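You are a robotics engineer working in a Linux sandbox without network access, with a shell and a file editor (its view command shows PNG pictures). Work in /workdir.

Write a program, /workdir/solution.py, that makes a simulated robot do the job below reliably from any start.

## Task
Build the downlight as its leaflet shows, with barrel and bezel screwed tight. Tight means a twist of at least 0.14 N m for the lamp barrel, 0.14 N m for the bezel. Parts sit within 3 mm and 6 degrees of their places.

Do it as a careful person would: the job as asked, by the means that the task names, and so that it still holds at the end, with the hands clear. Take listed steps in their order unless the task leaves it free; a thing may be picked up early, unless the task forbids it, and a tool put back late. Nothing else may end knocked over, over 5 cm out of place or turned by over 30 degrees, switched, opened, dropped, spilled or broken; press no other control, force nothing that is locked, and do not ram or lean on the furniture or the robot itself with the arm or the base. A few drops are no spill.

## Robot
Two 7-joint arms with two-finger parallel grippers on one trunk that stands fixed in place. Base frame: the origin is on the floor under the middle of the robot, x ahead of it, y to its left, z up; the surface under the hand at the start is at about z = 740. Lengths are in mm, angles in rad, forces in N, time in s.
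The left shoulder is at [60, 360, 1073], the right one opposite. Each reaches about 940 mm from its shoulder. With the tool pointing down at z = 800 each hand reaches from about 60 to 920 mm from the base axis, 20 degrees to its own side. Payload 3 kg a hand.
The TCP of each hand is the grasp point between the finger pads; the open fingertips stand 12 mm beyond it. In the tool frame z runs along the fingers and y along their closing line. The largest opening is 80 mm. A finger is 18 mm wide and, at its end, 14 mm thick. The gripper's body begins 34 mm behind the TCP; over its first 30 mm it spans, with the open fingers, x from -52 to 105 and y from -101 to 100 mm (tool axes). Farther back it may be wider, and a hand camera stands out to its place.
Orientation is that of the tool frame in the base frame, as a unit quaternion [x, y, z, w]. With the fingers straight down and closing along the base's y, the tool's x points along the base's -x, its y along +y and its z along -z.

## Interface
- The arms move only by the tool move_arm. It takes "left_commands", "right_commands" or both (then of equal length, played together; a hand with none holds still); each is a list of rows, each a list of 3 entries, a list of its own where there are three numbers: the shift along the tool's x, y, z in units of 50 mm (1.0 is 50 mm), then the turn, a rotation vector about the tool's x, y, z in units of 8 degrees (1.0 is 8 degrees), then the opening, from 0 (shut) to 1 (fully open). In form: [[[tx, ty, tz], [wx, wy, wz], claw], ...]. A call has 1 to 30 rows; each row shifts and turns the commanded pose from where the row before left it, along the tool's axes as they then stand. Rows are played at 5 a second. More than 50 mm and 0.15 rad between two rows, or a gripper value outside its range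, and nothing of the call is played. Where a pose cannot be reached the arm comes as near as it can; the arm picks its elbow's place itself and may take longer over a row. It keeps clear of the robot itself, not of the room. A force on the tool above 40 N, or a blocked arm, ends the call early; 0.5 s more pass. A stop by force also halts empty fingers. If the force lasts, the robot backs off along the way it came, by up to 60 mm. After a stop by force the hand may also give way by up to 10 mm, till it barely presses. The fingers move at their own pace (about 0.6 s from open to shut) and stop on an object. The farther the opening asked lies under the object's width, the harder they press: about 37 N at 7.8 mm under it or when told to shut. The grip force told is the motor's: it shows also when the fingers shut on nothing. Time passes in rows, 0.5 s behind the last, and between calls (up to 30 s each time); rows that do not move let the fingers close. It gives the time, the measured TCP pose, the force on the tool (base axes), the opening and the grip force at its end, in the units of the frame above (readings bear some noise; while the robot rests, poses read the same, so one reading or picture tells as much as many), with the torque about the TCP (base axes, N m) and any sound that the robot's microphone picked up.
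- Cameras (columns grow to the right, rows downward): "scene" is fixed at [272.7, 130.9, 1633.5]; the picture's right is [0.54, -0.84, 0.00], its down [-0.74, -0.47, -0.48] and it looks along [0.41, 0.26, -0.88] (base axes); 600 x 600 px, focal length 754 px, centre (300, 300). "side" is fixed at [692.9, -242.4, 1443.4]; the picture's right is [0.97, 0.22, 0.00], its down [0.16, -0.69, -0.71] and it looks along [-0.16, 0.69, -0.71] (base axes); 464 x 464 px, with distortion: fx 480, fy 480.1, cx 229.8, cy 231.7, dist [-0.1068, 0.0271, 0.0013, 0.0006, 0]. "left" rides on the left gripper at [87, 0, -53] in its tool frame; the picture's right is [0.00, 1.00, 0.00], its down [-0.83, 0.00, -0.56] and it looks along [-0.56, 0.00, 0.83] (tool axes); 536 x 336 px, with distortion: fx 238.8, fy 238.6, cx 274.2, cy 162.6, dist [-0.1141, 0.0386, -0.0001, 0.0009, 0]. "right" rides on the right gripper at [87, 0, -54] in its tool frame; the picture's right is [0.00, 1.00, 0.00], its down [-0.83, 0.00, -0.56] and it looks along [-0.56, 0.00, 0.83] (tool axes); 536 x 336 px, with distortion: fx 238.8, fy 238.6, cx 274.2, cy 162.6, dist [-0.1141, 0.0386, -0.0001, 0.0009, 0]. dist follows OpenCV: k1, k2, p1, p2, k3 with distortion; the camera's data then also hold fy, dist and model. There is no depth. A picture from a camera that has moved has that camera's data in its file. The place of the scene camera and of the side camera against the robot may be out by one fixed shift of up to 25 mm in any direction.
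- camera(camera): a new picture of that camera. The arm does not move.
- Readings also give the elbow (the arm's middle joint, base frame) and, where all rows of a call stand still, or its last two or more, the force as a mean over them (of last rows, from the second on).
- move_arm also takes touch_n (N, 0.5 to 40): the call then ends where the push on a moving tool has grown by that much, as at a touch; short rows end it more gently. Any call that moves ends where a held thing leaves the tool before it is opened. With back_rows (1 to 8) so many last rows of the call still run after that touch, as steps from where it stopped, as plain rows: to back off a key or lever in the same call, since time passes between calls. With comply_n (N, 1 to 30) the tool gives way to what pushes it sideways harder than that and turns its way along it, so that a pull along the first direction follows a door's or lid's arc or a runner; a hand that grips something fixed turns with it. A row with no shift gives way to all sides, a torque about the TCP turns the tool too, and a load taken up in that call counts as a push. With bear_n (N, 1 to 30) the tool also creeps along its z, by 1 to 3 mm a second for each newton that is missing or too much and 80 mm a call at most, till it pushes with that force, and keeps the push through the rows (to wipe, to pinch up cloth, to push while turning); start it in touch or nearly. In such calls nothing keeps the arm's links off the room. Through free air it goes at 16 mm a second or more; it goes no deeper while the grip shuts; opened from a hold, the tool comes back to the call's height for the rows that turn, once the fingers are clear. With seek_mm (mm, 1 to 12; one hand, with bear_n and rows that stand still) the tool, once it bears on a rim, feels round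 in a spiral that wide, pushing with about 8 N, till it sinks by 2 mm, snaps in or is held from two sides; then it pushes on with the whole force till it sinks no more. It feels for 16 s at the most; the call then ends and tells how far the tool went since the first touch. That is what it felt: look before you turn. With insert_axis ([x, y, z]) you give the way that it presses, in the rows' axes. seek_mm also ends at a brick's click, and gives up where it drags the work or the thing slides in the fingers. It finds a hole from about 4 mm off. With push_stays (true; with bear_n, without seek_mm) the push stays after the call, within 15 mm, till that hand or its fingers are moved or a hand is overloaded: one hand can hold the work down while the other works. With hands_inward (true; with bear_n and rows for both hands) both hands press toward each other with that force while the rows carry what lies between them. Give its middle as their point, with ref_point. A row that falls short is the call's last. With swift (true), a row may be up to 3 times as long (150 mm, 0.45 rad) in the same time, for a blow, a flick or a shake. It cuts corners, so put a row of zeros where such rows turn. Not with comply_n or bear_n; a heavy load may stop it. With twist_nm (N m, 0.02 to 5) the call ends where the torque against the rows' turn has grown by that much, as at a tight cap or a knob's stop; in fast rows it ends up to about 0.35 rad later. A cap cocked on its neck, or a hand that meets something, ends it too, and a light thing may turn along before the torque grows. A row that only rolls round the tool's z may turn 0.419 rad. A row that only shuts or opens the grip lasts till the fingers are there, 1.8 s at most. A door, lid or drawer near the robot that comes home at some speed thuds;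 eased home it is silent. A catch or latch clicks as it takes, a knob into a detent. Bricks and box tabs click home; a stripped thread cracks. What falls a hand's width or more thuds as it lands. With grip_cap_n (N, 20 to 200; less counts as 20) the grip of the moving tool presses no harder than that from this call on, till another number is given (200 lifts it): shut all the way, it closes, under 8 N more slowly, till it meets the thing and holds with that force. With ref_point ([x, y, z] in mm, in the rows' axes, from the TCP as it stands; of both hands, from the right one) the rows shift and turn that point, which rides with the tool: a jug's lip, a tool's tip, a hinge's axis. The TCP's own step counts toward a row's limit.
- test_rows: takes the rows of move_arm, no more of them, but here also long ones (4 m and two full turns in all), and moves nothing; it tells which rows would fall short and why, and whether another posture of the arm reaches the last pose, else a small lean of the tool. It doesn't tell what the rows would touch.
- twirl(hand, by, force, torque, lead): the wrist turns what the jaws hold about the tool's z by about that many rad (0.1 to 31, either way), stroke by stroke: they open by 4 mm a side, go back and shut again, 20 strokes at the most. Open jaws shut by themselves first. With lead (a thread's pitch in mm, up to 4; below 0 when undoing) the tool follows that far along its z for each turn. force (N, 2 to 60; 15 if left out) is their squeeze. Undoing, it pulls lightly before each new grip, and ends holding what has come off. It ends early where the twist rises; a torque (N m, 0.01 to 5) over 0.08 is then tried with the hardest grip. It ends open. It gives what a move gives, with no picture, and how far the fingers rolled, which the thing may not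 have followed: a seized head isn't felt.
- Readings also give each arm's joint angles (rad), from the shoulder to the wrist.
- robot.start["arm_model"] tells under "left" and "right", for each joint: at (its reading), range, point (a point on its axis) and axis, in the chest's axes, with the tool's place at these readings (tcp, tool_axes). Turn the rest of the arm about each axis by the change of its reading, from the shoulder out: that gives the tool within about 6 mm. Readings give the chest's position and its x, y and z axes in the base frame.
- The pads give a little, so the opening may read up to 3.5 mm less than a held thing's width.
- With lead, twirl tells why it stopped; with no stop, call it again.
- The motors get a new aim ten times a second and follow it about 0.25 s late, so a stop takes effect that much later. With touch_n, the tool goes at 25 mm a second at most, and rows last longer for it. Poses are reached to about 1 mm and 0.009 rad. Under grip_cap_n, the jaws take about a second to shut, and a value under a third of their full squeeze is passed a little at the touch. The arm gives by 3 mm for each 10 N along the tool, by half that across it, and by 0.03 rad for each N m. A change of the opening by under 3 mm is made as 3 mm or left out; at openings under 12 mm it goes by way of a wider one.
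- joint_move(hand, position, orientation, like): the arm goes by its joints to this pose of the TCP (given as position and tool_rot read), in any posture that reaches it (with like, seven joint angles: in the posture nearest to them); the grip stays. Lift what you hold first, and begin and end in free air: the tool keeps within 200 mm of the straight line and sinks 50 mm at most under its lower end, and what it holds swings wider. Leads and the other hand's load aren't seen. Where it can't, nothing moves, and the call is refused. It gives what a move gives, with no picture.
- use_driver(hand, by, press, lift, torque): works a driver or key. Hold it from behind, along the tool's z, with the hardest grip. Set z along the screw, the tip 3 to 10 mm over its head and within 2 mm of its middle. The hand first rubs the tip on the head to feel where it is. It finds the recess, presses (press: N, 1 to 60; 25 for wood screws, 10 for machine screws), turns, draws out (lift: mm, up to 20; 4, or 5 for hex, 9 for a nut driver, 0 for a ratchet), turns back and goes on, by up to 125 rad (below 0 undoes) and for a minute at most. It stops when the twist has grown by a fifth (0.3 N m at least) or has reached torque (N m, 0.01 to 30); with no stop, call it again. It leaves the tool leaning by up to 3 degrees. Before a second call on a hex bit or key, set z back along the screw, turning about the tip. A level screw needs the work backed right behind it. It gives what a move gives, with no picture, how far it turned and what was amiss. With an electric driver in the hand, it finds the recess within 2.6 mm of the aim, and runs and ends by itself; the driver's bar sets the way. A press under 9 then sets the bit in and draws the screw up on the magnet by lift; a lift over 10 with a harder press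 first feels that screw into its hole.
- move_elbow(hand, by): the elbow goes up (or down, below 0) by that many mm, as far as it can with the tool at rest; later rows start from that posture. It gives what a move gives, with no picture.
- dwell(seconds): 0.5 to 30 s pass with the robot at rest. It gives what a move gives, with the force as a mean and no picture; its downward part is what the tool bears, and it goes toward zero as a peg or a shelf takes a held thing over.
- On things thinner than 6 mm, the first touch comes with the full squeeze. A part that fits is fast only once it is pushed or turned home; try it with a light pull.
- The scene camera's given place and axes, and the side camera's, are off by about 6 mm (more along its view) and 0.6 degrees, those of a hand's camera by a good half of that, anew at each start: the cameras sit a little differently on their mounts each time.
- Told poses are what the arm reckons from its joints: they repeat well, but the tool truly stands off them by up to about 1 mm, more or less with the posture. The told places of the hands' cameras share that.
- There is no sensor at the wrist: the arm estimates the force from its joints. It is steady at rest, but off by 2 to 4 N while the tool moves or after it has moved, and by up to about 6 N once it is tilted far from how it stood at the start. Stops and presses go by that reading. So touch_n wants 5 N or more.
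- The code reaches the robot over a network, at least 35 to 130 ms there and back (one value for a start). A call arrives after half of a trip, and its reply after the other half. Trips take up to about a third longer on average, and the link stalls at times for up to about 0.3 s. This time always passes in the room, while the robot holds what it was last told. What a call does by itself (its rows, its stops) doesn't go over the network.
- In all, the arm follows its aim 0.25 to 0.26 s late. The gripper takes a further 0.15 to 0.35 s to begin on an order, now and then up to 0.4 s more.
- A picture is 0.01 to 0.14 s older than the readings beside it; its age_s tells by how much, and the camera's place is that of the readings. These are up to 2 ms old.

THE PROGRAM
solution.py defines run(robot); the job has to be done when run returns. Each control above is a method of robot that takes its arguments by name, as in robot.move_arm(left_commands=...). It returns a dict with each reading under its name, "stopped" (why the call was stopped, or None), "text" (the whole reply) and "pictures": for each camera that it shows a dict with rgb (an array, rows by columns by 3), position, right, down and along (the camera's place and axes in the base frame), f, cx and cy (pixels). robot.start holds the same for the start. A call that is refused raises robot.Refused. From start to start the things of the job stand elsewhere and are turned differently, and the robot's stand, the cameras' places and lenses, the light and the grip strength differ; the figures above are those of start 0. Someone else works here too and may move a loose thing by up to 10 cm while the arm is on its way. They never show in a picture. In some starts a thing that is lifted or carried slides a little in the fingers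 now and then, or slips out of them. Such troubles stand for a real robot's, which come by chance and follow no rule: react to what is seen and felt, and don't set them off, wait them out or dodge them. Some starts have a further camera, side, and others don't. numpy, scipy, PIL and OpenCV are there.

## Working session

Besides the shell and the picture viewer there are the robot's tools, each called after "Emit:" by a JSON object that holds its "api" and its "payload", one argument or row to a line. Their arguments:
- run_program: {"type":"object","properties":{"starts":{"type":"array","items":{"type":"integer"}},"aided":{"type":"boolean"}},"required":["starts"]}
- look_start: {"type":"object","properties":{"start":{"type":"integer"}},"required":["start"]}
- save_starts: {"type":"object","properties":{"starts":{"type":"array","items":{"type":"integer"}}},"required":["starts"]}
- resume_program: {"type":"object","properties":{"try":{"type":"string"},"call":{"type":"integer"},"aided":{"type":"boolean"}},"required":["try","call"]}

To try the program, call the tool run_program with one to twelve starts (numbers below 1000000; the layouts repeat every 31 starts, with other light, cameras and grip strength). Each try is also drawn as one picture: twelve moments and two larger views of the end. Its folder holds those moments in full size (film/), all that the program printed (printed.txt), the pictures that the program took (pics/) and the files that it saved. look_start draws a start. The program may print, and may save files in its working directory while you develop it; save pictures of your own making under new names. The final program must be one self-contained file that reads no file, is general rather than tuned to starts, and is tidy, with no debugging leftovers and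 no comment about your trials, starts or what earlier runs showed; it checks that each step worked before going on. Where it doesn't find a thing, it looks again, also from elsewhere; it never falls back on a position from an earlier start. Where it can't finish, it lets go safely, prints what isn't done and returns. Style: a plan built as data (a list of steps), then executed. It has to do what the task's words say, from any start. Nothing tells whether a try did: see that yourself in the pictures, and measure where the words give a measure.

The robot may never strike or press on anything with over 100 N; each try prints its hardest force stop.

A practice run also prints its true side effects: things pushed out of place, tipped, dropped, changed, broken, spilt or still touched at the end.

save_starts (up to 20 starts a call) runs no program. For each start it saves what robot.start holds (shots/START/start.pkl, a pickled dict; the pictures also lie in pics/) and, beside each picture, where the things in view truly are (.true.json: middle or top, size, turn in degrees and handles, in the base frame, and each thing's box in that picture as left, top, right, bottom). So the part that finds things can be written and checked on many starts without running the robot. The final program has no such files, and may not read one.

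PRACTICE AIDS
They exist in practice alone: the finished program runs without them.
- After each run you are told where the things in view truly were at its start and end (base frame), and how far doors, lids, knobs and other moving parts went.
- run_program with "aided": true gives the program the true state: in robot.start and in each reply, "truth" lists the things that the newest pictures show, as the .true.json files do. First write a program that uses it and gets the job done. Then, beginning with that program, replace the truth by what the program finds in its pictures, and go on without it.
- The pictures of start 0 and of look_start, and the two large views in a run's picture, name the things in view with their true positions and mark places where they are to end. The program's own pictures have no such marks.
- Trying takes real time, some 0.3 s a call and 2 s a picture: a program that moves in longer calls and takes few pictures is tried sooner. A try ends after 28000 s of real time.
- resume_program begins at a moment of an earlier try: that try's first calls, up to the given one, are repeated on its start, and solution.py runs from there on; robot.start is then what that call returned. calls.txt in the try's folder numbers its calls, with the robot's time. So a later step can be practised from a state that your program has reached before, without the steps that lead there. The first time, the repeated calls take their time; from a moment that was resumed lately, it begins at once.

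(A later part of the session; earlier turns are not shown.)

```bash
cd /workdir && cat src/i_job.py
```

```text
# ---------------------------------------------------------------- the job


@dataclass(frozen=True)
class Fit:
    """How a part is held and how it goes on. Heights are those of its foot above the table."""
    part: Part
    grip: float    # the TCP above the foot
    width: float   # between the pads
    rim: float     # where it would be caught if it were off its place
    seat: float    # where it comes to rest
    play: tuple    # how far under and over its seat it may be felt to be
    crown: Part    # what the top of the lamp then looks like
    key: float = 0  # the turn after which it fits again, 0 for any


def lamp_with(name, top, edge, *rims):
    return Part(f"lamp with the {name}", 32, top, edge, rims)


SINK_FIT = Fit(SINK, 45.5, 39, 0, 0, (0, 0), SINK, 180)
CLIP_FITS = [Fit(clip, 21.5, 14.2, 18.7, 8.8, (-3, 7), SINK, 360) for clip in CLIPS]
LED_FIT = Fit(LED, 13.5, 32.9, 46, 40, (-3, 3), lamp_with("LED module", 47.5, LED.edge, 17, 6.5), 180)
BARREL_FIT = Fit(BARREL, 24, 47.7, 40, 36.5, (-2.2, 1.8), lamp_with("barrel", 70.5, BARREL.edge, 20.5, 22.5))
REFLECTOR_FIT = Fit(REFLECTOR, 26, 38.9, 66, 53, (-4, 4), lamp_with("reflector", 70, Edge((drum(20, 0, -3.5),), 1), 18, 20))
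LENS_FIT = Fit(LENS, 16, 38.5, 70, 67.3, (-2.2, 1.4), lamp_with("lens", 79, Edge((drum(20, 0, -9),)), 20))
BEZEL_FIT = Fit(BEZEL, 23, 59.2, 65, 65, (-2.2, 1.3), lamp_with("bezel", 85.8, Edge((drum(29.8, 0),)), 17, 30))
PITCHES = (0, -10, 10, -20, 20, -30, 30)
TIPPING = (25, -50)   # the pitches at which a clip is gripped and let go to give it a quarter turn
ROLLING = (28, -56)   # the same for a round part
LOWEST = 13.5         # the TCP above the table with the fingertips just clear of it
FEEL = 0.9 * block(range(-3, 4), range(-2, 3), [0])   # where to try when a part is caught: forward, sideways
LIGHT_PUSH, FIRM_PUSHES, TIGHT = 11, (25, 27, 29, 29), 0.18
TRIES = 8


def dip(pitch):
    """How much lower the fingers' lowest corner is when they are pitched."""
    return max(0.0, 12 * np.cos(np.radians(pitch)) + 9 * abs(np.sin(np.radians(pitch))) - 12)


def approach(top, grip, pitch):
    """Two places to look at a part from, and where the TCP grips it."""
    return [top + 105 * UP, top + (45 + 1.7 * max(pitch, 0)) * UP, at_height(top, grip + dip(pitch))]


def opening_for(width):
    return min(80, width + 18)


class Builder(Scout):
    """The steps of the job."""

    def __init__(self, robot):
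        super().__init__(Hand(robot))
        self.creep = np.zeros(3)   # how the hand gives way sideways for each mm that it presses down
        self.blocked = []          # yaws at which the hand met something on its way down to the part in question

    def persist(self, action, arguments):
        """Does a step, looking the table over and starting anew whenever something is lost."""
        for attempt in range(TRIES):
            try:
                if attempt:
                    self.rise()
                    self.survey()
                return action(self, *arguments)
            except Lost as trouble:
                reason = trouble
                print("LOST", trouble)  #DBG
        raise Failed(reason)

    def rise(self):
        hand = self.hand
        hand.glide(at_height(hand.aim, max(hand.aim[2] - TABLE, 150)))
        if not hand.hold:
            hand.jaws(80)

    def withdraw(self):
        """Puts down what the hand may still hold and lifts it clear."""
        with suppress(Lost, Failed, self.hand.robot.Refused):
            if self.hand.hold:
                self.rise()
                self.lay_down(self.hand.pitch)
        with suppress(Lost, self.hand.robot.Refused):
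            self.hand.glide(at_height(self.hand.aim, 200))

    # ------------------------------------------------------------ picking up

    def ways_to(self, top, grip, width, yaws, pitches, spared):
        """The postures, the best first, in which the open fingers can come down to either side of a part."""
        yaws = [yaw for yaw in yaws if all(abs(wrap(yaw - other)) > 40 for other in self.blocked)]
        return self.pilot.postures(lambda _, pitch: approach(top, grip, pitch), yaws, pitches, opening_for(width), spared)

    def grip(self, part, point, yaw, narrowest, widest):
        """Comes down on a point and shuts the fingers."""
        hand, opening = self.hand, self.hand.opening
        hand.glide(at_height(point, hand.aim[2] - TABLE), yaw=yaw)
        aim = point - (hand.position - hand.aim)
        if not (hand.glide(aim + 2.5 * UP, touch_n=10) and hand.glide(aim, step=1)):
            self.blocked.append(hand.yaw)
            raise Lost(f"something is in the way to the {part.name}")
        hand.jaws(0)
        print("   grip", hand.position - point, hand.width)  #DBG
        if not narrowest < hand.width < widest:
            hand.jaws(opening)
            raise Lost(f"the {part.name} is not between the fingers")
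        self.blocked = []

    def lift(self, hold):
        hand = self.hand
        hand.hold, self.lifted = hold, hold.part
        del self.places[hold.part]
        self.mark()
        hand.glide(hand.aim + 20 * UP, step=10)
        hand.glide(hand.aim + 100 * UP)

    def way_to_take(self, fit):
        """The posture for picking a part up, if possible one from which it can go on the lamp, and the grip's height."""
        part, place = fit.part, self.places[fit.part]
        grip = max(LOWEST, place.top[2] - TABLE + fit.grip - part.top)
        yaws, spared = (both_ways(place.yaw), (part, "holder")) if part in CLIPS else (YAWS, (part,))
        postures = self.ways_to(place.top, grip, fit.width, yaws, PITCHES, spared)
        for posture in postures:
            if self.placing(fit, place.level_pitch(*posture[:2]), place.yaw - posture[0], 0):
                return posture, grip
        return next(iter(postures), None), grip

    def take(self, fit):
        """Picks a loose part up."""
        hand, part = self.hand, fit.part
        self.set_upright(fit)
        place, (posture, grip) = self.places[part], self.way_to_take(fit)
        if posture is None:
            raise Failed(f"the {part.name} is out of reach")
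        print("take", part.name, posture)  #DBG
        hand.jaws(opening_for(fit.width))
        self.pilot.travel(approach(place.top, grip, posture[1])[0], posture)
        views = []
        for station, span in enumerate((15, 5)):
            if station:
                hand.glide(approach(place.top, grip, posture[1])[station])
            views.append(self.eye.look())
            top = self.eye.locate(views[-1:], part, place.top, span)
            if top is None:
                raise Lost(f"the {part.name} is not where it was")
            print("   seen", turned(top - place.top, -hand.yaw))  #DBG
            place.top = np.r_[top[:2], place.top[2]]
        if part is SINK:
            place.yaw = pockets_yaw(views, top, range(0, 180, 4))
        elif part is LED:
            place.yaw = holes_yaw(views[1], top)
        elif part in CLIPS and place.lie is LEVEL:
            place.yaw = clip_yaw(views, top, self.eye.table)
        yaw = hand.yaw + (wrap(place.yaw - hand.yaw, 180) if part in CLIPS else 0)
        self.grip(part, approach(place.top, grip, posture[1])[2], yaw, fit.width - 2.5, fit.width + 2.5)
        pitch, top = place.level_pitch(hand.yaw, hand.pitch), (place.top - hand.position) @ hand.tool
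        solid = block((-34, 14), (-11, 11), (-23, 6)) if part in CLIPS else drum(part.radius + 2, -8 - part.top, 2)
        hold = Hold(part, hand.width, top + turned(solid, place.yaw) @ attitude(hand.yaw, pitch), place.yaw - hand.yaw,
                    pitch, (attitude(0, pitch) @ top - part.top * UP) * [1, 0, 1])
        if part in ROUND:
            xs, ys = np.arange(-1, 1, 0.02) * (fit.width / 2 + 3), np.arange(-1, 1, 0.04) * fit.width / 4
            hold.view = self.eye.look()
            hold.face = place.top + turned(block(xs, ys, [0]), hand.yaw).reshape(len(xs), -1, 3)
        self.lift(hold)

    # ------------------------------------------------------------ what has fallen over

    def set_upright(self, fit):
        """Sees to it that a part is the right way up, and that a clip is within reach."""
        part = fit.part
        for _ in range(TRIES):
            if self.places[part].lie is None:
                self.examine(part)
            place = self.places[part]
            if part in CLIPS and (place.lie.roll or not place.settled() or self.way_to_take(fit)[0] is None):
                self.shift_clip(fit)
            elif place.lie.roll:
                self.turn_over(fit)
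            else:
                return
            self.places[part] = Place(at_height(self.hand.position, 7 if part in CLIPS else part.top), 0, None)
            self.mark()
        raise Failed(f"the {part.name} does not turn the right way up")

    def seize(self, part, ways):
        """Picks a part up in the first of the ways that there is room for. Returns its number.

        A way is a point over the grip, the grip's height and width, and the yaws and pitches that will do."""
        hand = self.hand
        for spared, (number, (top, grip, width, yaws, pitches)) in product([(part,), (part, "holder")], enumerate(ways)):
            for posture in self.ways_to(top, grip, width, yaws, pitches, spared)[:1]:
                print("seize", part.name, number, posture, width, grip)  #DBG
                _, over, point = approach(top, grip, posture[1])
                hand.jaws(opening_for(width))
                self.pilot.travel(over, posture)
                self.grip(part, point, posture[0], 5, width + 6)
                self.lift(Hold(part, hand.width, block((-30, 30), (-30, 30), (-5, 30)), offset=-grip * UP))
                return number
        raise Failed(f"the {part.name} is out of reach")

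    def shift_clip(self, fit):
        """Carries a clip to a free place, with a quarter turn about its length if it needs one and there is room."""
        hand, place = self.hand, self.places[fit.part]
        roll = place.lie.roll
        height = 0 if place.settled() and place.lie is not LEVEL else place.top[2] - TABLE
        by_ends = place.top + CLIP_MIDDLE * heading(place.yaw), max(LOWEST, height + 9), CLIP_LENGTH
        by_sides = place.top, max(LOWEST, height + 2), fit.width
        askew = by_ends[0], by_sides[1], CLIP_LENGTH - 4
        crosswise = both_ways(place.yaw + 90)
        legward = [yaw for yaw in crosswise if roll == 180 or abs(wrap(yaw - place.yaw - roll)) < 1]
        ways = [(*by_ends, legward, TIPPING[:1]), (*by_sides, both_ways(place.yaw), PITCHES),
                (*by_ends, crosswise, PITCHES), (*askew, YAWS[np.abs(wrap(YAWS - place.yaw, 180)) < 55], PITCHES)]
        if self.seize(fit.part, ways) == 0:
            self.lay_down(TIPPING[1], 0)
        else:
            self.lay_down(hand.pitch, place.yaw + (-90 if roll < 0 else 90) - hand.yaw)

    def turn_over(self, fit):
        """Rolls a round part over on a free place, or only carries it there if it has to be taken by its ends."""
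        part, place = fit.part, self.places[fit.part]
        if place.lie is UPSIDE_DOWN:
            # The bezel is held above its flange. Like the lens, it tips upright by itself after a quarter turn.
            grips = {BEZEL: [part.top], LENS: [LOWEST]}.get(part, [max(LOWEST, part.top / 2), part.radius])
            ways = [(place.top, grips[0], fit.width, YAWS, PITCHES)]
        else:
            grips = [part.radius]
            ways = [(place.top, grips[0], width, both_ways(place.yaw + turn), PITCHES)
                    for width, turn in ((fit.width, 0), (part.top, 90))]
        if self.seize(part, ways) == 0:
            self.roll_over(grips)
        else:
            self.lay_down(self.hand.pitch)

    def roll_over(self, grips):
        """Stands the held part on a free place and gives it a quarter turn from a new grip at each of these heights."""
        hand, hold = self.hand, self.hand.hold
        part = hold.part
        spot, posture = self.free_place(hand.pitch, swing=ROLLING)
        yaw, _, swivel = posture
        self.set_down(spot, posture)
        for grip in grips:
            self.let_go(24)
            self.pilot.travel(at_height(spot, 75), [yaw, ROLLING[0], swivel])
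            self.grip(part, at_height(spot, grip + dip(ROLLING[0])), yaw, hold.width - 3, hold.width + 3)
            hand.hold = hold
            hand.glide(at_height(spot, 60))
            self.pilot.travel(at_height(spot, 60), [yaw, ROLLING[1], swivel])
            self.lower(at_height(spot, part.radius + 9), part.radius - 2.5)
        self.let_go(24)

    # ------------------------------------------------------------ putting down

    def lower(self, target, depth):
        """Steps down through target till the hand is held up, but no more than a little past depth under it."""
        hand = self.hand
        hand.glide(target + 4 * UP, touch_n=8)
        lag = hand.position - hand.aim
        for down in np.arange(-2.2, depth + 6.5, 1.2):
            hand.glide(target - down * UP - lag)
            print("      ", round(down, 1), hand.position - target, hand.force)  #DBG
            if hand.position[2] - target[2] + down > 1.2:
                break
        hand.glide(hand.position - lag + 0.3 * UP)

    def let_go(self, spare=12):
        hand = self.hand
        width, hand.hold = hand.hold.width, None
        hand.jaws(width + spare)
        hand.glide(hand.aim + 60 * UP)

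    def set_down(self, spot, posture):
        """Lowers what the hand holds till it stands on the table."""
        height = 15 - self.hand.hold.offset[2]
        self.pilot.travel(at_height(spot, height + 70), posture)
        self.hand.glide(at_height(spot, height + 20))
        self.lower(at_height(spot, height - 5), height - LOWEST)

    def free_place(self, pitch, twist=None, swing=()):
        """A free place for what the hand holds, and a posture of this pitch for putting it there.

        With a twist, there is to be room for tipping it over with the hand turned by that much."""
        hand, room = self.hand, self.room
        spots = room.area(250, 25, 0).reshape(-1, 3)
        margin = np.minimum(room.margin(spots), room.gap(spots, room.posts) - 60)
        for spot in spots[np.argsort(apart(spots, hand.position) / 50 - margin.clip(None, 30))[:40]]:
            def stations(yaw, pitch):
                return [station + step * heading(yaw) for station in approach(spot, LOWEST + 2, pitch)[::2] for step in (-12, 12)]

            yaws = YAWS
            if twist is not None:
                tipping = self.pilot.postures(stations, YAWS, TIPPING[:1], opening_for(CLIP_LENGTH), sweep=(-12, 12))
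                yaws = wrap(np.unique(tipping[:, 0]) - twist)
            for posture in self.pilot.postures(stations, yaws, [pitch], hand.width + 12, near=hand.yaw, swing=swing)[:1]:
                print("lay down", spot, posture)  #DBG
                return spot, posture
        raise Failed(f"there is no place for the {hand.hold.part.name}")

    def lay_down(self, pitch, twist=None):
        self.set_down(*self.free_place(pitch, twist))
        self.let_go()

    def site_margin(self, spots, yaw):
        """How much room is left if the lamp stands on these spots with its pockets along yaw."""
        room = self.room
        things = [name for name in room.posts if name not in ("lamp", SINK)]
        gaps = [room.gap(spots + step * heading(yaw), things) - reach
                for step, reach in ((-PADDLE_REACH, 34), (0, 45), (PADDLE_REACH, 34))]
        return np.min([room.margin(spots), *gaps], 0)

    def make_room(self):
        """Moves the heat sink to a free place unless it has one."""
        hand, lamp = self.hand, self.lamp
        spots, yaws = self.room.area(250, 10, SINK.top).reshape(-1, 3), (90, 60, 120, 30, 150, 0)
        margins = np.array([self.site_margin(spots, yaw).clip(None, 20) for yaw in yaws])
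        merit = margins - np.abs(np.subtract(yaws, 90))[:, None] / 20 - apart(spots, lamp.top) / 50
        sites = [(spots[best % len(spots)], yaws[best // len(spots)]) for best in np.argsort(-merit.ravel())[:60]]
        enough = min(0, margins.max() - 10)
        print("site", [self.site_margin(lamp.top[None], yaw)[0].round() for yaw in yaws], sites[0], margins.max())  #DBG
        if not hand.hold:
            if max(self.site_margin(lamp.top[None], yaw)[0] for yaw in yaws) >= enough:
                self.find_lamp(0, SINK)
                if self.site_margin(lamp.top[None], lamp.yaw)[0] >= enough:
                    self.find_lamp(self.across(), SINK)
                    return
            self.places[SINK] = Place(lamp.top, lamp.yaw)
            lamp.top, lamp.yaw = sites[0]
            self.mark()
            self.take(SINK_FIT)
        hold, self.gauged = hand.hold, np.zeros(3)
        for site in sites:
            lamp.top, lamp.yaw = site
            placing = self.placing(SINK_FIT, hold.pitch, hold.twist, hand.yaw)
            if placing:
                self.set_down(lamp.top - turned(hold.offset, placing[1][0]), placing[1])
                self.let_go()
                self.mark()
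                self.find_lamp(self.across(), SINK)
                return
        self.lay_down(hand.pitch)
        raise Lost("the heat sink cannot be set in a free place as it is held")

    # ------------------------------------------------------------ putting on

    def goal(self, fit, side):
        return self.pocket(side) if fit.part in CLIPS else self.lamp.top

    def placing(self, fit, pitch, twist, near):
        """The side of the lamp and the posture for putting on a part that is turned by twist against the hand."""
        for side in [side for side in (0, 180) if side not in self.filled] if fit.part in CLIPS else [0]:
            def stations(*_):
                return [at_height(self.goal(fit, side), fit.seat + fit.grip + rise) for rise in (0, 90)]

            yaws = YAWS
            if fit.key:
                yaws = wrap(self.lamp.yaw + side - twist, fit.key) + fit.key * np.arange(-1, 2)
                yaws = yaws[np.abs(yaws) < 200]
            for posture in self.pilot.postures(stations, yaws, [pitch], fit.width + 10, ("lamp", fit.part), near)[:1]:
                return side, posture
        return None

    def slid(self):
        """How far the held part is seen to have slid down in the fingers. For a clip that cannot be seen."""
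        hold = self.hand.hold
        return slide(hold.view, self.eye.look(), hold.face) if hold.view else 0.0

    def feel_in(self, fit, side, posture):
        """Lowers the held part on its place, then on the places round it, till it goes down to its seat."""
        hand, depth = self.hand, fit.rim - fit.seat
        target = at_height(self.goal(fit, side), fit.rim) - turned(hand.hold.offset, posture[0])
        print("put", fit.part.name, side, posture, hand.hold.offset, self.lamp)  #DBG
        self.pilot.travel(target + 25 * UP, posture, ("lamp",))
        headroom, sideways = (4, 2.5) if fit.part in CLIPS else (0, 1.2)
        slid = self.slid()
        for step in sorted(FEEL, key=lambda step: np.hypot(step[0], step[1] * sideways))[:21]:
            self.lower(target + turned(step, hand.yaw) + (slid + headroom) * UP, depth + headroom)
            slid = self.slid()
            short = hand.position[2] - target[2] - slid + depth - 0.3
            print("   feel", *step[:2].round(1), round(short, 1), "short")  #DBG
            if fit.play[0] < short < fit.play[1]:
                return True
            hand.glide(at_height(hand.aim, target[2] - TABLE + slid + headroom + 5))
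        return False

    def set_in(self, fit):
        """Takes the held part to the lamp and leaves it in its place."""
        hand, hold = self.hand, self.hand.hold
        placing = self.placing(fit, hold.pitch, hold.twist, hand.yaw)
        if placing:
            self.find_lamp(placing[1][0], self.crown)
            placing = self.placing(fit, hold.pitch, hold.twist, hand.yaw)
        self.offered = fit.part
        if not (placing and self.feel_in(fit, *placing)):
            self.rise()
            self.lay_down(hand.pitch)
            raise Lost(f"the {fit.part.name} does not go on as it is held")
        self.let_go()

    def put_on(self, fit):
        """Fetches a part, sets it on the lamp and checks that it sits there."""
        if fit.part in self.places:
            self.take(fit)
        if self.hand.hold:
            self.set_in(fit)
        views = self.find_lamp(self.across(), fit.crown)
        if fit.part in CLIPS:
            seen = {side: self.eye.locate(views, fit.part, self.pocket(side), 12) for side in (0, 180)}
            print("   paddles", [None if seen[side] is None else turned(seen[side] - self.pocket(side), -self.lamp.yaw - side) for side in seen])  #DBG
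            self.filled = [side for side, paddle in seen.items()
                           if paddle is not None and np.linalg.norm(paddle - self.pocket(side)) < 3]
            self.mark()
            if len(self.filled) <= CLIPS.index(fit.part):
                raise Lost(f"the {fit.part.name} does not sit in its pocket")
        self.to_fit.remove(fit.part)

    # ------------------------------------------------------------ screwing

    def stroke(self, push, turns):
        """Presses the fingertips on the lamp's top and turns clockwise in steps.

        Returns the mean torque, or None if the hand was stopped."""
        hand, touch = self.hand, self.lamp.top + TIP * UP
        hand.glide(touch + 15 * UP, touch + 3 * UP)
        lag, rest = hand.position - hand.aim, hand.force[2]
        depth, torques = 0.3 * push, []
        for turn in (0, 0, *turns):
            if not hand.glide(touch - lag + depth * (self.creep - UP), yaw=hand.yaw - turn, step=4):
                hand.glide(hand.aim + 30 * UP)
                return None
            print("      ", turn, round(depth, 1), hand.position - touch, hand.force, hand.torque)  #DBG
            if turn:
                torques.append(hand.torque)
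                self.creep -= 0.5 * (hand.position - touch) * [1, 1, 0] / depth
            depth = np.clip(depth + 0.3 * (push + rest - hand.force[2]), 2, 18)
        self.crown = replace(self.crown, top=hand.position[2] - TIP - TABLE + 0.3)
        self.lamp.top = at_height(self.lamp.top, self.crown.top)
        hand.glide(hand.position - lag + UP, step=4)
        hand.glide(hand.aim + 30 * UP)
        return np.mean(torques)

    def idle_torque(self):
        """What the torque reads while the hand turns clockwise in free air."""
        hand, torques = self.hand, []
        for _ in range(10):
            hand.glide(hand.aim, yaw=hand.yaw - 5)
            torques.append(hand.torque)
        return np.mean(torques)

    def screw(self, radius, seat):
        """Screws down the ring on top of the lamp, whose top then is at the height seat.

        Only the table's friction holds the lamp, and that grows with the push. So when the lamp turns along under a
        firm push, the thread has borne a firm twist."""
        hand, lamp = self.hand, self.lamp
        hand.jaws(2 * radius - 14)

        def stations(yaw, _):
            return [lamp.top + TIP * UP, self.lookout(yaw)]

        posture = self.pilot.best(stations, YAWS, [0], hand.opening, ("lamp",), 60, (0, 60, 120))
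        print("screw", posture)  #DBG
        self.watch(posture)
        for _ in range(20):
            self.stroke(LIGHT_PUSH, [30] * (4 if self.crown.top > seat + 0.8 else 2))
            print("stroke", round(self.crown.top, 2))  #DBG
            if self.watch(posture) > 25 and self.crown.top < seat + 2:
                break
        else:
            raise Failed("the ring does not screw down")
        turned_along = False
        for push in FIRM_PUSHES:
            idle = self.idle_torque()
            self.pilot.travel(lamp.top + 40 * UP, posture, ("lamp",))
            torque = self.stroke(push, [5] * 10)
            turn = self.watch(posture)
            print("tighten", push, torque and round(torque - idle, 3), round(idle, 3), round(turn), self.crown.top)  #DBG
            turned_along |= torque is not None and turn > 20
            if torque is not None and torque - idle > TIGHT:
                break
        else:
            if not turned_along:
                raise Failed("the ring does not get tight")
        self.mark()


PLAN = [
    ("look the table over", Builder.explore),
    ("calibrate the hand's camera", Builder.calibrate),
    ("give the heat sink room", Builder.make_room),
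    ("put the first clip in", Builder.put_on, CLIP_FITS[0]),
    ("put the second clip in", Builder.put_on, CLIP_FITS[1]),
    ("set the LED module on its pins", Builder.put_on, LED_FIT),
    ("set the barrel on", Builder.put_on, BARREL_FIT),
    ("screw the barrel tight", Builder.screw, 21.4, 66),
    ("put the reflector in", Builder.put_on, REFLECTOR_FIT),
    ("lay the lens on", Builder.put_on, LENS_FIT),
    ("set the bezel on", Builder.put_on, BEZEL_FIT),
    ("screw the bezel tight", Builder.screw, 25, 81.3),
]


def run(robot):
    builder = Builder(robot)
    for number, (words, action, *arguments) in enumerate(PLAN):
        print("==", words)  #DBG
        try:
            builder.persist(action, arguments)
        except (Failed, robot.Refused) as trouble:
            print(f"Stopped: {trouble}. Not done: {'; '.join(step[0] for step in PLAN[number:])}.")
            builder.eye.look()  #DBG
            break
    builder.withdraw()
```

```bash
cd /workdir && cat src/a_head.py src/b_arm.py src/c_hand.py src/d_room.py
```

```text
"""Builds the downlight with the left arm, guided by the camera on its hand."""
from contextlib import suppress
from dataclasses import dataclass, replace
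from itertools import combinations, product

import cv2
import numpy as np
from scipy import ndimage
from scipy.optimize import least_squares, minimize
from scipy.spatial import KDTree
from scipy.spatial.transform import Rotation
from scipy.stats import siegelslopes

TABLE = 740.0
UP = np.array([0.0, 0.0, 1.0])
CAMERA = np.array([87.0, 0.0, -53.0])
CAMERA_AXES = np.array([[0.0, -0.83, -0.56], [1.0, 0.0, 0.0], [0.0, -0.56, 0.83]])
TIP = 13.0
LEAFLET_LEAN, LEAFLET_MARGIN = np.radians(36), 8
SWIVELS = (-1.3, -0.9, -0.5, -0.1, 0.3)
SWIVEL_PER_TURN = 0.0036
SHOULDER = np.array([60.0, 360.0])
YAWS = np.arange(-180, 181, 15)
HOP = np.array([150, 150, 150, 60, 30, 0.6])
# A finger's outline with a margin: z in the tool frame, inner and outer y from its pad.
FINGER_OUTLINE = np.array([(17, -3, 18), (-8, -3, 22), (-25, -3, 34), (-45, -12, 40)])


class Failed(Exception):
    """A step cannot be finished."""


class Lost(Exception):
    """Something is not where it was thought to be: the table has to be looked over again."""


def heading(yaw):
    """The level unit vector that points to yaw (degrees)."""
    return np.array([np.cos(np.radians(yaw)), np.sin(np.radians(yaw)), 0.0])


def attitude(yaw, pitch=0.0):
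    """Tool axes for fingers down and the camera facing yaw; pitch swings the fingers that way."""
    return Rotation.from_euler("ZY", [yaw, -pitch], degrees=True).as_matrix() @ np.diag([-1.0, 1.0, -1.0])


SPOKES = np.array([heading(angle) for angle in range(0, 360, 6)])


def bearing(vector):
    return np.degrees(np.arctan2(vector[1], vector[0]))


def apart(one, other):
    """The distance between points as seen from above."""
    return np.linalg.norm(np.asarray(one)[..., :2] - np.asarray(other)[..., :2], axis=-1)


def at_height(point, height):
    return np.array([point[0], point[1], TABLE + height])


def wrap(angle, period=360.0):
    return (angle + period / 2) % period - period / 2


def both_ways(yaw):
    """The yaws of the hand that lie along a line."""
    return wrap(yaw, 180) + np.array([-180, 0, 180])


def turned(points, yaw):
    cos, sin, _ = heading(yaw)
    return points @ np.array([[cos, sin, 0], [-sin, cos, 0], [0, 0, 1]])


def drum(radius, *heights):
    return np.concatenate([radius * SPOKES + height * UP for height in heights])


def block(xs, ys, zs):
    return np.array([(x, y, z) for x in xs for y in ys for z in zs], float)


# ---------------------------------------------------------------- the parts


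@dataclass(frozen=True, eq=False)
class Edge:
    """The outline of convex solids, given from the centre of a part's top."""
    solids: tuple
    contrast: int = 0             # 1 where it is lighter outside, -1 where darker, 0 for either
    cover: np.ndarray = None      # a solid that hides some of it
    slack: tuple = (9, 9, 9, 4)   # how freely a fit may shift it (mm), turn it (degrees) and widen it (pixels)


@dataclass(frozen=True, eq=False)
class Part:
    """A part as it stands on the table. Heights count from its foot."""
    name: str
    radius: float
    top: float
    edge: Edge = None
    rims: tuple = ()    # radii of the edges on its top
    rings: tuple = ()   # bands of its top: radii, and the ranges of lightness and of warmth against the table
    foot: tuple = ()    # if its foot looks much like its top: a radius where the foot has an edge, and one where not


ANY = (-9, 9)
SINK = Part("heat sink", 33, 40, Edge((drum(20, 0, -7.5),), -1), (20,),
            (((0, 16), (0.05, 0.9), (-0.32, -0.08)), ((22, 26), (-9, -0.33), ANY)))
LED = Part("LED module", 17, 7.5, Edge((drum(17, 0),)), (17, 6.5),
           (((0, 4), ANY, (0.25, 9)), ((10, 15), (0, 0.6), (-0.25, 0))))
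BARREL = Part("barrel", 24, 34, Edge((drum(20.2, 0),), 1), (20.5, 22.5),
              (((0, 16), (-9, -0.55), ANY), ((21, 23), (-0.2, 0.3), (-0.2, -0.07)), ((25, 28), (-0.5, 0), (-0.08, 0.3))),
              (23.8, 22.2))
REFLECTOR = Part("reflector", 20, 20, Edge((drum(20, 0, -20),), 1), (20,),
                 (((4, 14), (-0.65, -0.1), (-0.25, 0.3)), ((18, 22), (-0.9, -0.38), ANY)))
LENS = Part("lens", 20, 12, Edge((drum(19.7, 0),)), (20,),
            (((0, 16), (0.05, 0.5), (-0.4, -0.26)), ((22, 26), (-0.35, 0.1), (-0.1, 0.3))), (17.3, 15))
BEZEL = Part("bezel", 30, 21, Edge((drum(17, -1.7),), 1), (17, 30),
             (((0, 13), (-9, -0.5), ANY), ((20, 27), (0, 0.8), (-0.3, -0.1))))
CLIPS = (Part("first clip", 13, 20), Part("second clip", 13, 20))
ROUND = (LED, LENS, SINK, BEZEL, BARREL, REFLECTOR)
POCKETS = Edge(tuple(block((20 * side, 32 * side), (-9, 9), (-16, -40)) for side in (-1, 1)), 1,
               np.r_[drum(25, -8, -40), drum(20, 0)], (0.03, 0.03, 30, 1))
# A clip is reckoned from the middle of its orange paddle, with x to the paddle's tip and the leg pointing down.
PADDLE = block((-10.2, 10.2), (-7, 7), (-2.7, 2.7))
STEEL = np.r_[block(range(-24, -12, 2), (-6.2, 6.2), [0]), block([-27], (-6.5, 0, 6.5), range(-14, 0, 2))]
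CLIP_LENGTH, CLIP_MIDDLE = 39.0, -9.3
PADDLE_REACH, PADDLE_HEIGHT = 55.4, 28.0   # of a clip in the heat sink


@dataclass(frozen=True)
class Lie:
    """A way in which a part comes to rest: the height that a clip's paddle seems to be at, the tilt and the roll."""
    height: float
    tilt: float = 0
    roll: float = 0


LEVEL = Lie(20)
LIES = (LEVEL, Lie(7.7, 16), Lie(10.5, 0, 90), Lie(10.5, 0, -90), Lie(5, 0, 180))
ON_ITS_SIDE, UPSIDE_DOWN = Lie(0, 0, 90), Lie(0, 0, 180)


# ---------------------------------------------------------------- the arm's shape and reach

# Spheres round the links of the upright left arm: joint, x, y, z from the shoulder, radius.
LINKS = np.array([
    (1, 0, -70, 0, 65), (1, 0, 0, 130, 62), (2, 0, 0, 200, 58), (2, 40, -30, 280, 62), (2, 82, -58, 316, 64),
    (3, 82, 58, 316, 64), (3, 40, 30, 360, 62), (3, 0, 0, 410, 58), (4, 0, 0, 470, 58), (4, 0, -30, 520, 52),
    (4, 0, -70, 580, 35), (4, 0, -80, 640, 40), (4, 0, -72, 700, 62), (4, 0, -20, 700, 55), (5, 0, 12, 700, 54),
    (5, -88, 0, 700, 52), (5, -88, 0, 655, 50), (6, -88, 0, 770, 46)], float)
# Spheres round the gripper's body and camera: x, y, z in the tool frame, radius.
BODY = np.array(
    [(x, y, -43, 9) for x in (-12, 12) for y in np.linspace(-93, 93, 9)]
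    + [(x, y, -100, 10) for x in (-20, 20) for y in (-92, 92)]
    + [(-42, y, z, 10) for y in (-8, 8) for z in (-53, -72)]
    + [(x, y, z, 8) for x in (85, 105) for y in (-8, 8) for z in (-54, -76)] + [(55, 0, -66, 18)], float)
# Spheres round one finger, with y counted from its pad.
FINGER = np.array([(x, y, z, 4) for x in (-5, 5) for y, z in ((4, 9), (10, 9), (12, -2), (18, -14), (23, -26))], float)


class Kinematics:
    """The left arm's model. Its methods take many postures at once."""

    def __init__(self, start):
        model = start["arm_model"]["left"]
        chest, axes = np.array(start["chest position"]), np.array(start["chest axes"])
        self.at, self.range = np.array(model["at"]), np.array(model["range"])
        self.point = chest + np.array(model["point"]) @ axes
        self.axis = np.array(model["axis"]) @ axes
        self.axis /= np.linalg.norm(self.axis, axis=1, keepdims=True)
        self.tcp, self.tool = chest + np.array(model["tcp"]) @ axes, (np.array(model["tool_axes"]) @ axes).T
        self.shoulder = self.point[0]
        self.link = LINKS[:, 0].astype(int)
        turn, shift = self.frames(np.zeros((1, 7)))
        self.centres = np.einsum("kji,kj->ki", turn[0, self.link], self.shoulder + LINKS[:, 1:4] - shift[0, self.link])

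    def frames(self, q):
        turn, shift = np.tile(np.eye(3), (len(q), 1, 1)), np.zeros((len(q), 3))
        turns, shifts = [], []
        for i in range(7):
            step = Rotation.from_rotvec(np.outer(q[:, i] - self.at[i], self.axis[i])).as_matrix()
            shift = shift + np.einsum("nij,nj->ni", turn, self.point[i] - step @ self.point[i])
            turn = turn @ step
            turns.append(turn)
            shifts.append(shift)
        return np.stack(turns, 1), np.stack(shifts, 1)

    def solve(self, position, yaw, pitch, swivel):
        """Joint angles for these poses with the third joint at swivel, and which of them are reached.

        Yaws a full turn apart count as different postures of the wrist."""
        position = np.atleast_2d(position)
        yaw, pitch, swivel, _ = np.broadcast_arrays(yaw, pitch, swivel, position[:, 0])
        want = Rotation.from_euler("ZY", np.c_[yaw, -pitch], degrees=True).as_matrix() @ attitude(0)
        away = position - self.shoulder
        azimuth = np.arctan2(away[:, 1], away[:, 0])
        q = np.tile([0.0, 0.5, 0.0, 2.0, 0.0, 0.7, 0.0], (len(yaw), 1))
        q[:, 0], q[:, 2], q[:, 4] = -azimuth - 0.9 * swivel, swivel, -0.6 * swivel
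        q[:, 6] = np.radians(yaw) - azimuth + 0.6 * swivel
        free = [0, 1, 3, 4, 5, 6]
        for _ in range(25):
            turn, shift = self.frames(q)
            tcp = turn[:, 6] @ self.tcp + shift[:, 6]
            twist = Rotation.from_matrix(want @ (turn[:, 6] @ self.tool).transpose(0, 2, 1)).as_rotvec()
            error = np.c_[(position - tcp) / 300, twist]
            if np.abs(error).max() < 1e-4:
                break
            axis = np.einsum("nkij,kj->nki", turn, self.axis)
            lever = tcp[:, None] - np.einsum("nkij,kj->nki", turn, self.point) - shift
            rate = np.concatenate([np.cross(axis, lever) / 300, axis], 2)[:, free]
            step = np.linalg.solve(rate @ rate.transpose(0, 2, 1) + 1e-4 * np.eye(6), rate @ error[..., None])[..., 0]
            q[:, free] += step * np.minimum(1, 0.4 / np.abs(step).max(1, keepdims=True).clip(1e-9))
            q = np.clip(q, self.range[:, 0] + 0.08, self.range[:, 1] - 0.08)
        return q, np.abs(error).max(1) < 1e-3

    def spheres(self, q, opening):
        """Centres and radii of the spheres round the links, the gripper's body and the fingers."""
        turn, shift = self.frames(q)
        links = np.einsum("nkij,kj->nki", turn[:, self.link], self.centres) + shift[:, self.link]
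        finger = FINGER + [0, opening / 2, 0, 0]
        hand = np.r_[BODY, finger, finger * [1, -1, 1, 1]]
        placed = np.einsum("nij,kj->nki", turn[:, 6], self.tcp + hand[:, :3] @ self.tool.T) + shift[:, 6, None]
        return np.concatenate([links, placed], 1), np.r_[LINKS[:, 4], hand[:, 3]]


@dataclass
class Hold:
    """How a part sits in the hand."""
    part: Part
    width: float
    corners: np.ndarray         # round it, in the tool frame
    twist: float = 0            # its yaw less that of the hand
    pitch: float = 0            # the hand's pitch at which it is level
    offset: np.ndarray = None   # its foot from the TCP at that pitch: forward, sideways, up
    view: "View" = None         # taken as it was gripped
    face: np.ndarray = None     # a grid over its top at that time


class Hand:
    """The left hand. Rows are relative, so it keeps track of the pose that it was last told."""

    def __init__(self, robot):
        self.robot = robot
        self.opening, self.yaw = 80.0, 0.0
        self.hold = None
        self.read(robot.start)
        self.resync()

    def read(self, reply):
        self.position = np.array(reply["left_position"], float)
        self.tool = Rotation.from_quat(reply["left_tool_rot"]).as_matrix()
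        self.joints = np.array(reply["left_joint angles"], float)
        self.force = np.array(reply["left_contact_force"], float)
        self.torque = reply["left_ft_torque"][2]
        self.width = reply["left_gripper_width"]

    def went_through(self, reply):
        """Takes in the reply to a move and tells whether it ran to its end."""
        self.read(reply)
        if reply["stopped"]:
            self.resync()
        if self.hold and (self.width < self.hold.width - 4 or "left the tool" in str(reply["stopped"])):
            name, self.hold = self.hold.part.name, None
            raise Lost(f"the {name} slips out of the fingers")
        return not reply["stopped"]

    def resync(self):
        self.aim, self.axes = self.position.copy(), self.tool.copy()
        self.yaw += wrap(np.degrees(np.arctan2(-self.tool[0, 1], self.tool[1, 1])) - self.yaw)
        self.pitch = np.degrees(np.arctan2(self.tool[:, 2] @ heading(self.yaw), -self.tool[2, 2]))

    def rows(self, position, yaw, step):
        turn = Rotation.from_matrix(self.axes.T @ attitude(yaw, self.pitch)).as_rotvec()
        count = int(max(np.linalg.norm(position - self.aim) / step, np.linalg.norm(turn) / 0.145)) + 1
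        rows = []
        for left in range(count, 0, -1):
            shift = np.round(self.axes.T @ (position - self.aim) / left, 1)
            self.aim = self.aim + self.axes @ shift
            self.axes = self.axes @ Rotation.from_rotvec(turn / count).as_matrix()
            rows.append([(shift / 50).tolist(), (np.degrees(turn) / count / 8).tolist(), self.opening / 80])
        self.yaw = yaw
        return rows

    def glide(self, *positions, yaw=None, step=25.0, **options):
        """Goes in straight lines through the positions. Returns False if it was stopped."""
        rows = [row for position in positions for row in self.rows(position, self.yaw if yaw is None else yaw, step)]
        for first in range(0, len(rows), 30):
            if not self.went_through(self.robot.move_arm(left_commands=rows[first:first + 30], **options)):
                return False
        return True

    def jaws(self, opening):
        self.opening = float(np.clip(opening, 0, 80))
        self.went_through(self.robot.move_arm(left_commands=[[[0, 0, 0], [0, 0, 0], self.opening / 80]]))

    def hop(self, pose, joints):
        """Goes by the joints to a pose: x, y, z, yaw, pitch."""
        reply = self.robot.joint_move(hand="left", position=pose[:3].tolist(), like=joints.tolist(),
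                                      orientation=Rotation.from_matrix(attitude(*pose[3:5])).as_quat().tolist())
        if not self.went_through(reply):
            raise Failed(f"the arm was stopped on its way ({reply['stopped']})")
        self.resync()
        self.yaw, self.pitch = pose[3:5]

    def park_other(self):
        """Takes the right hand out of the way."""
        start = self.robot.start
        way = np.array([450.0, -330.0, 1100.0]) - start["right_position"]
        shift = Rotation.from_quat(start["right_tool_rot"]).inv().apply(way) / 12 / 50
        self.robot.move_arm(right_commands=[[shift.tolist(), [0, 0, 0], 1.0]] * 12)


def is_bare(tones):
    """Whether these tones, counted from the table's, are those of the table in light or in shade."""
    light, warm, green = tones.transpose(2, 0, 1)
    return (np.hypot(warm, 1.5 * green) < 0.06) & (light > -1)


def carve(views, points, table, grain=5):
    """Which points of a grid some view shows the bare table through, and which are seen but hide it in all views.

    What is narrower than grain steps of the grid is passed over."""
    bare, shown = np.zeros((2, *points.shape[:2]), bool)
    for view in views:
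        tones, seen = view.at(points)
        bare |= seen & is_bare(cv2.GaussianBlur(tones - table, (0, 0), 0.8))
        shown |= seen
    bare = ndimage.binary_closing(ndimage.binary_opening(bare), np.ones((grain, grain)))
    return bare, shown & ~bare


def posts(point, yaw, steps, radius, height):
    """A row of posts, these steps from a point along yaw."""
    return np.array([(*(point + step * heading(yaw))[:2], radius, height) for step in steps])


class Room:
    """What the arm must keep clear of. Things are posts: x, y, radius, height."""

    def __init__(self, wall):
        self.wall, self.front, self.back = wall, 0.0, 830.0
        self.planes = np.array([[0.0, -1.0, 0.0, wall]])
        self.posts = {}

    def chart(self, views, table):
        """Reads the wall, the leaflet, the table's front edge and the clutter off where the table is bare."""
        points = grid((600, 300), 520, 4, 0)
        labels, _ = ndimage.label(carve(views, points, table)[0])
        bare = labels == np.bincount(labels[labels > 0]).argmax()
        x, y = points[..., 0], points[..., 1]
        self.wall = np.percentile(np.where(bare, y, 0).max(1)[np.abs(x[:, 0] - 580) < 120], 70)
        lanes = np.abs(y[0] - self.wall + 285) < 155
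        self.front = np.median(np.where(bare, x, np.inf).min(0)[lanes])
        slant, offset = siegelslopes(np.where(bare, x, 0).max(0)[lanes], y[0, lanes])
        self.back = offset + slant * (self.wall - 285)
        leaflet = np.r_[np.array([-1, slant]) / np.hypot(1, slant) * np.cos(LEAFLET_LEAN), np.sin(LEAFLET_LEAN)]
        self.planes = np.array([[0, -1, 0, self.wall], [*leaflet, -leaflet @ [offset, 0, TABLE] - LEAFLET_MARGIN]])
        self.posts["clutter"] = self.posts["litter"] = np.zeros((0, 4))
        region = self.on_table(points) & (y > self.wall - 680) & (x > self.front + 40)
        region &= self.gap(points.reshape(-1, 3), self.posts).reshape(x.shape) > 8
        low, high = (ndimage.binary_opening(region & carve(views, points + height * UP, table)[1], np.ones((8, 8)))
                     for height in (0, 70))
        clutter = ndimage.binary_propagation(low, mask=low | high)
        feet = points[::3, ::3][clutter[::3, ::3]]
        self.posts["clutter"] = np.c_[feet[:, :2], np.tile([11, 100], (len(feet), 1))]
        feet = points[ndimage.binary_opening(region & carve(views, points, table, 1)[1], np.ones((3, 3)))][::4]
        self.posts["litter"] = np.c_[feet[:, :2], np.tile([3, 13], (len(feet), 1))]

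    def on_table(self, points):
        feet = points * [1, 1, 0] + TABLE * UP
        return ((feet @ self.planes[:, :3].T + self.planes[:, 3]).min(-1) > 10) & (points[..., 0] > self.front)

    def area(self, span, pitch, height):
        """A grid over the middle of the table."""
        return grid((self.back - 230, self.wall - 290), span, pitch, height)

    def gap(self, points, names):
        """How far the points are from the things named, as seen from above."""
        things = np.concatenate([np.zeros((0, 4)), *(self.posts[name] for name in names)])
        return (apart(points[:, None], things) - things[:, 2]).min(1, initial=1000)

    def margin(self, points):
        """How far the points are from being too near the bounds or the clutter for the hand to work there."""
        wall, leaflet = ((points * [1, 1, 0] + TABLE * UP) @ self.planes[:, :3].T + self.planes[:, 3]).T
        distance = apart(points, SHOULDER)
        return np.min([wall - 145, leaflet - 80, points[:, 0] - self.front - 60, distance - 340, 720 - distance,
                       self.gap(points, ["clutter"]) - 85], 0)

    def clearance(self, centres, radii, spared=()):
        """The least gap between each set of spheres and the room.

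        The fingers may touch the table and what is spared. Litter may be flat, so it never closes the gap."""
        gap = (centres @ self.planes[:, :3].T + self.planes[:, 3]).min(-1) - radii
        underside, bulky = centres[..., 2] - radii - TABLE, np.arange(len(radii)) < len(LINKS) + len(BODY)
        gap = np.where(bulky, np.minimum(gap, underside), gap)
        for name, thing in self.posts.items():
            low = (underside < 150) & (bulky | (name not in spared))
            if len(thing) and low.any():
                points, ranks = centres[low], np.arange(1, 6)[:len(thing)]
                nearest = thing[KDTree(thing[:, :2]).query(points[:, :2], ranks)[1]]
                side, above = apart(points[:, None], nearest) - nearest[..., 2], points[:, 2:] - TABLE - nearest[..., 3]
                distance = np.hypot(side.clip(0), above.clip(0)) + np.maximum(side, above).clip(None, 0)
                distance = distance.min(-1) - np.broadcast_to(radii, low.shape)[low]
                gap[low] = np.minimum(gap[low], distance.clip(-9) + 12 if name == "litter" else distance)
        return gap.min(-1)


class Pilot:
    """Chooses postures and ways that keep the whole arm clear. A pose is x, y, z, yaw, pitch, swivel."""

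    def __init__(self, hand):
        self.hand, self.arm = hand, Kinematics(hand.robot.start)
        centres, radii = self.arm.spheres(hand.joints[None], 80)
        self.room = Room(max(530, (centres[0, :, 1] + radii).max() + 5))

    def check(self, poses, opening, spared=()):
        joints, reached = self.arm.solve(poses[:, :3], *poses[:, 3:].T)
        return joints, np.where(reached, self.room.clearance(*self.arm.spheres(joints, opening), spared), -100)

    def postures(self, stations, yaws, pitches, opening, spared=(), near=0, sweep=(0,), swing=()):
        """Each yaw, pitch and swivel that is clear at all of stations(yaw, pitch), the best first.

        sweep lists the clockwise turns that the hand is to make from there, swing the pitches that it is to take."""
        options = np.array(list(product(yaws, pitches, SWIVELS)), float).reshape(-1, 3)
        if not len(options):
            return options
        poses = np.array([[*station, yaw - turn, pitch, swivel + turn * SWIVEL_PER_TURN]
                          for yaw, first, swivel in options for pitch in (first, *swing)
                          for station in stations(yaw, pitch) for turn in sweep])
        joints, gap = self.check(poses, opening, spared)
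        wrist_straight = bool(swing) & (joints[:, 5] < 0.2)
        gap = np.where(wrist_straight, 0, gap).reshape(len(options), -1).min(1)
        order = np.argsort(np.abs(options - [near, 0, -0.5]) @ [0.02, 0.4, 4] - gap.clip(None, 25))
        return options[order][gap[order] > 2]

    def best(self, *wishes, **more):
        postures = self.postures(*wishes, **more)
        if not len(postures):
            raise Failed("there is no room for the hand")
        return postures[0]

    def travel(self, position, posture, spared=()):
        """Goes to a pose in short hops: straight if that is clear, else by way of the middle of the table."""
        hand, room = self.hand, self.room
        here, goal = np.r_[hand.position, hand.yaw, hand.pitch, hand.joints[2]], np.r_[position, posture]
        enough = min(15, self.check(np.array([here, goal]), hand.opening, spared)[1].min() - 1)
        middle = [room.back - 220, room.wall - 260, TABLE + 210]
        best = -np.inf
        for swivel in (None, -0.5, 0.0, 0.4, -0.9):
            via = [] if swivel is None else [np.r_[middle, end[3], 0, swivel] for end in (here, goal)]
            legs = zip([here, *via], [*via, goal])
            poses = np.concatenate([np.linspace(a, b, 3 * int((np.abs(b - a) / HOP).max()) + 4)[1:] for a, b in legs])
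            joints, gaps = self.check(poses, hand.opening, spared)
            if gaps.min() > best:
                best, way = gaps.min(), zip(poses[2::3], joints[2::3])
            if best > max(enough, 2):
                break
        if best < 15: print("   travel gap", round(best, 1), swivel, goal)  #DBG
        if best < 0:
            raise Failed("no clear way for the arm")
        for pose, joints in way:
            hand.hop(pose, joints)
```

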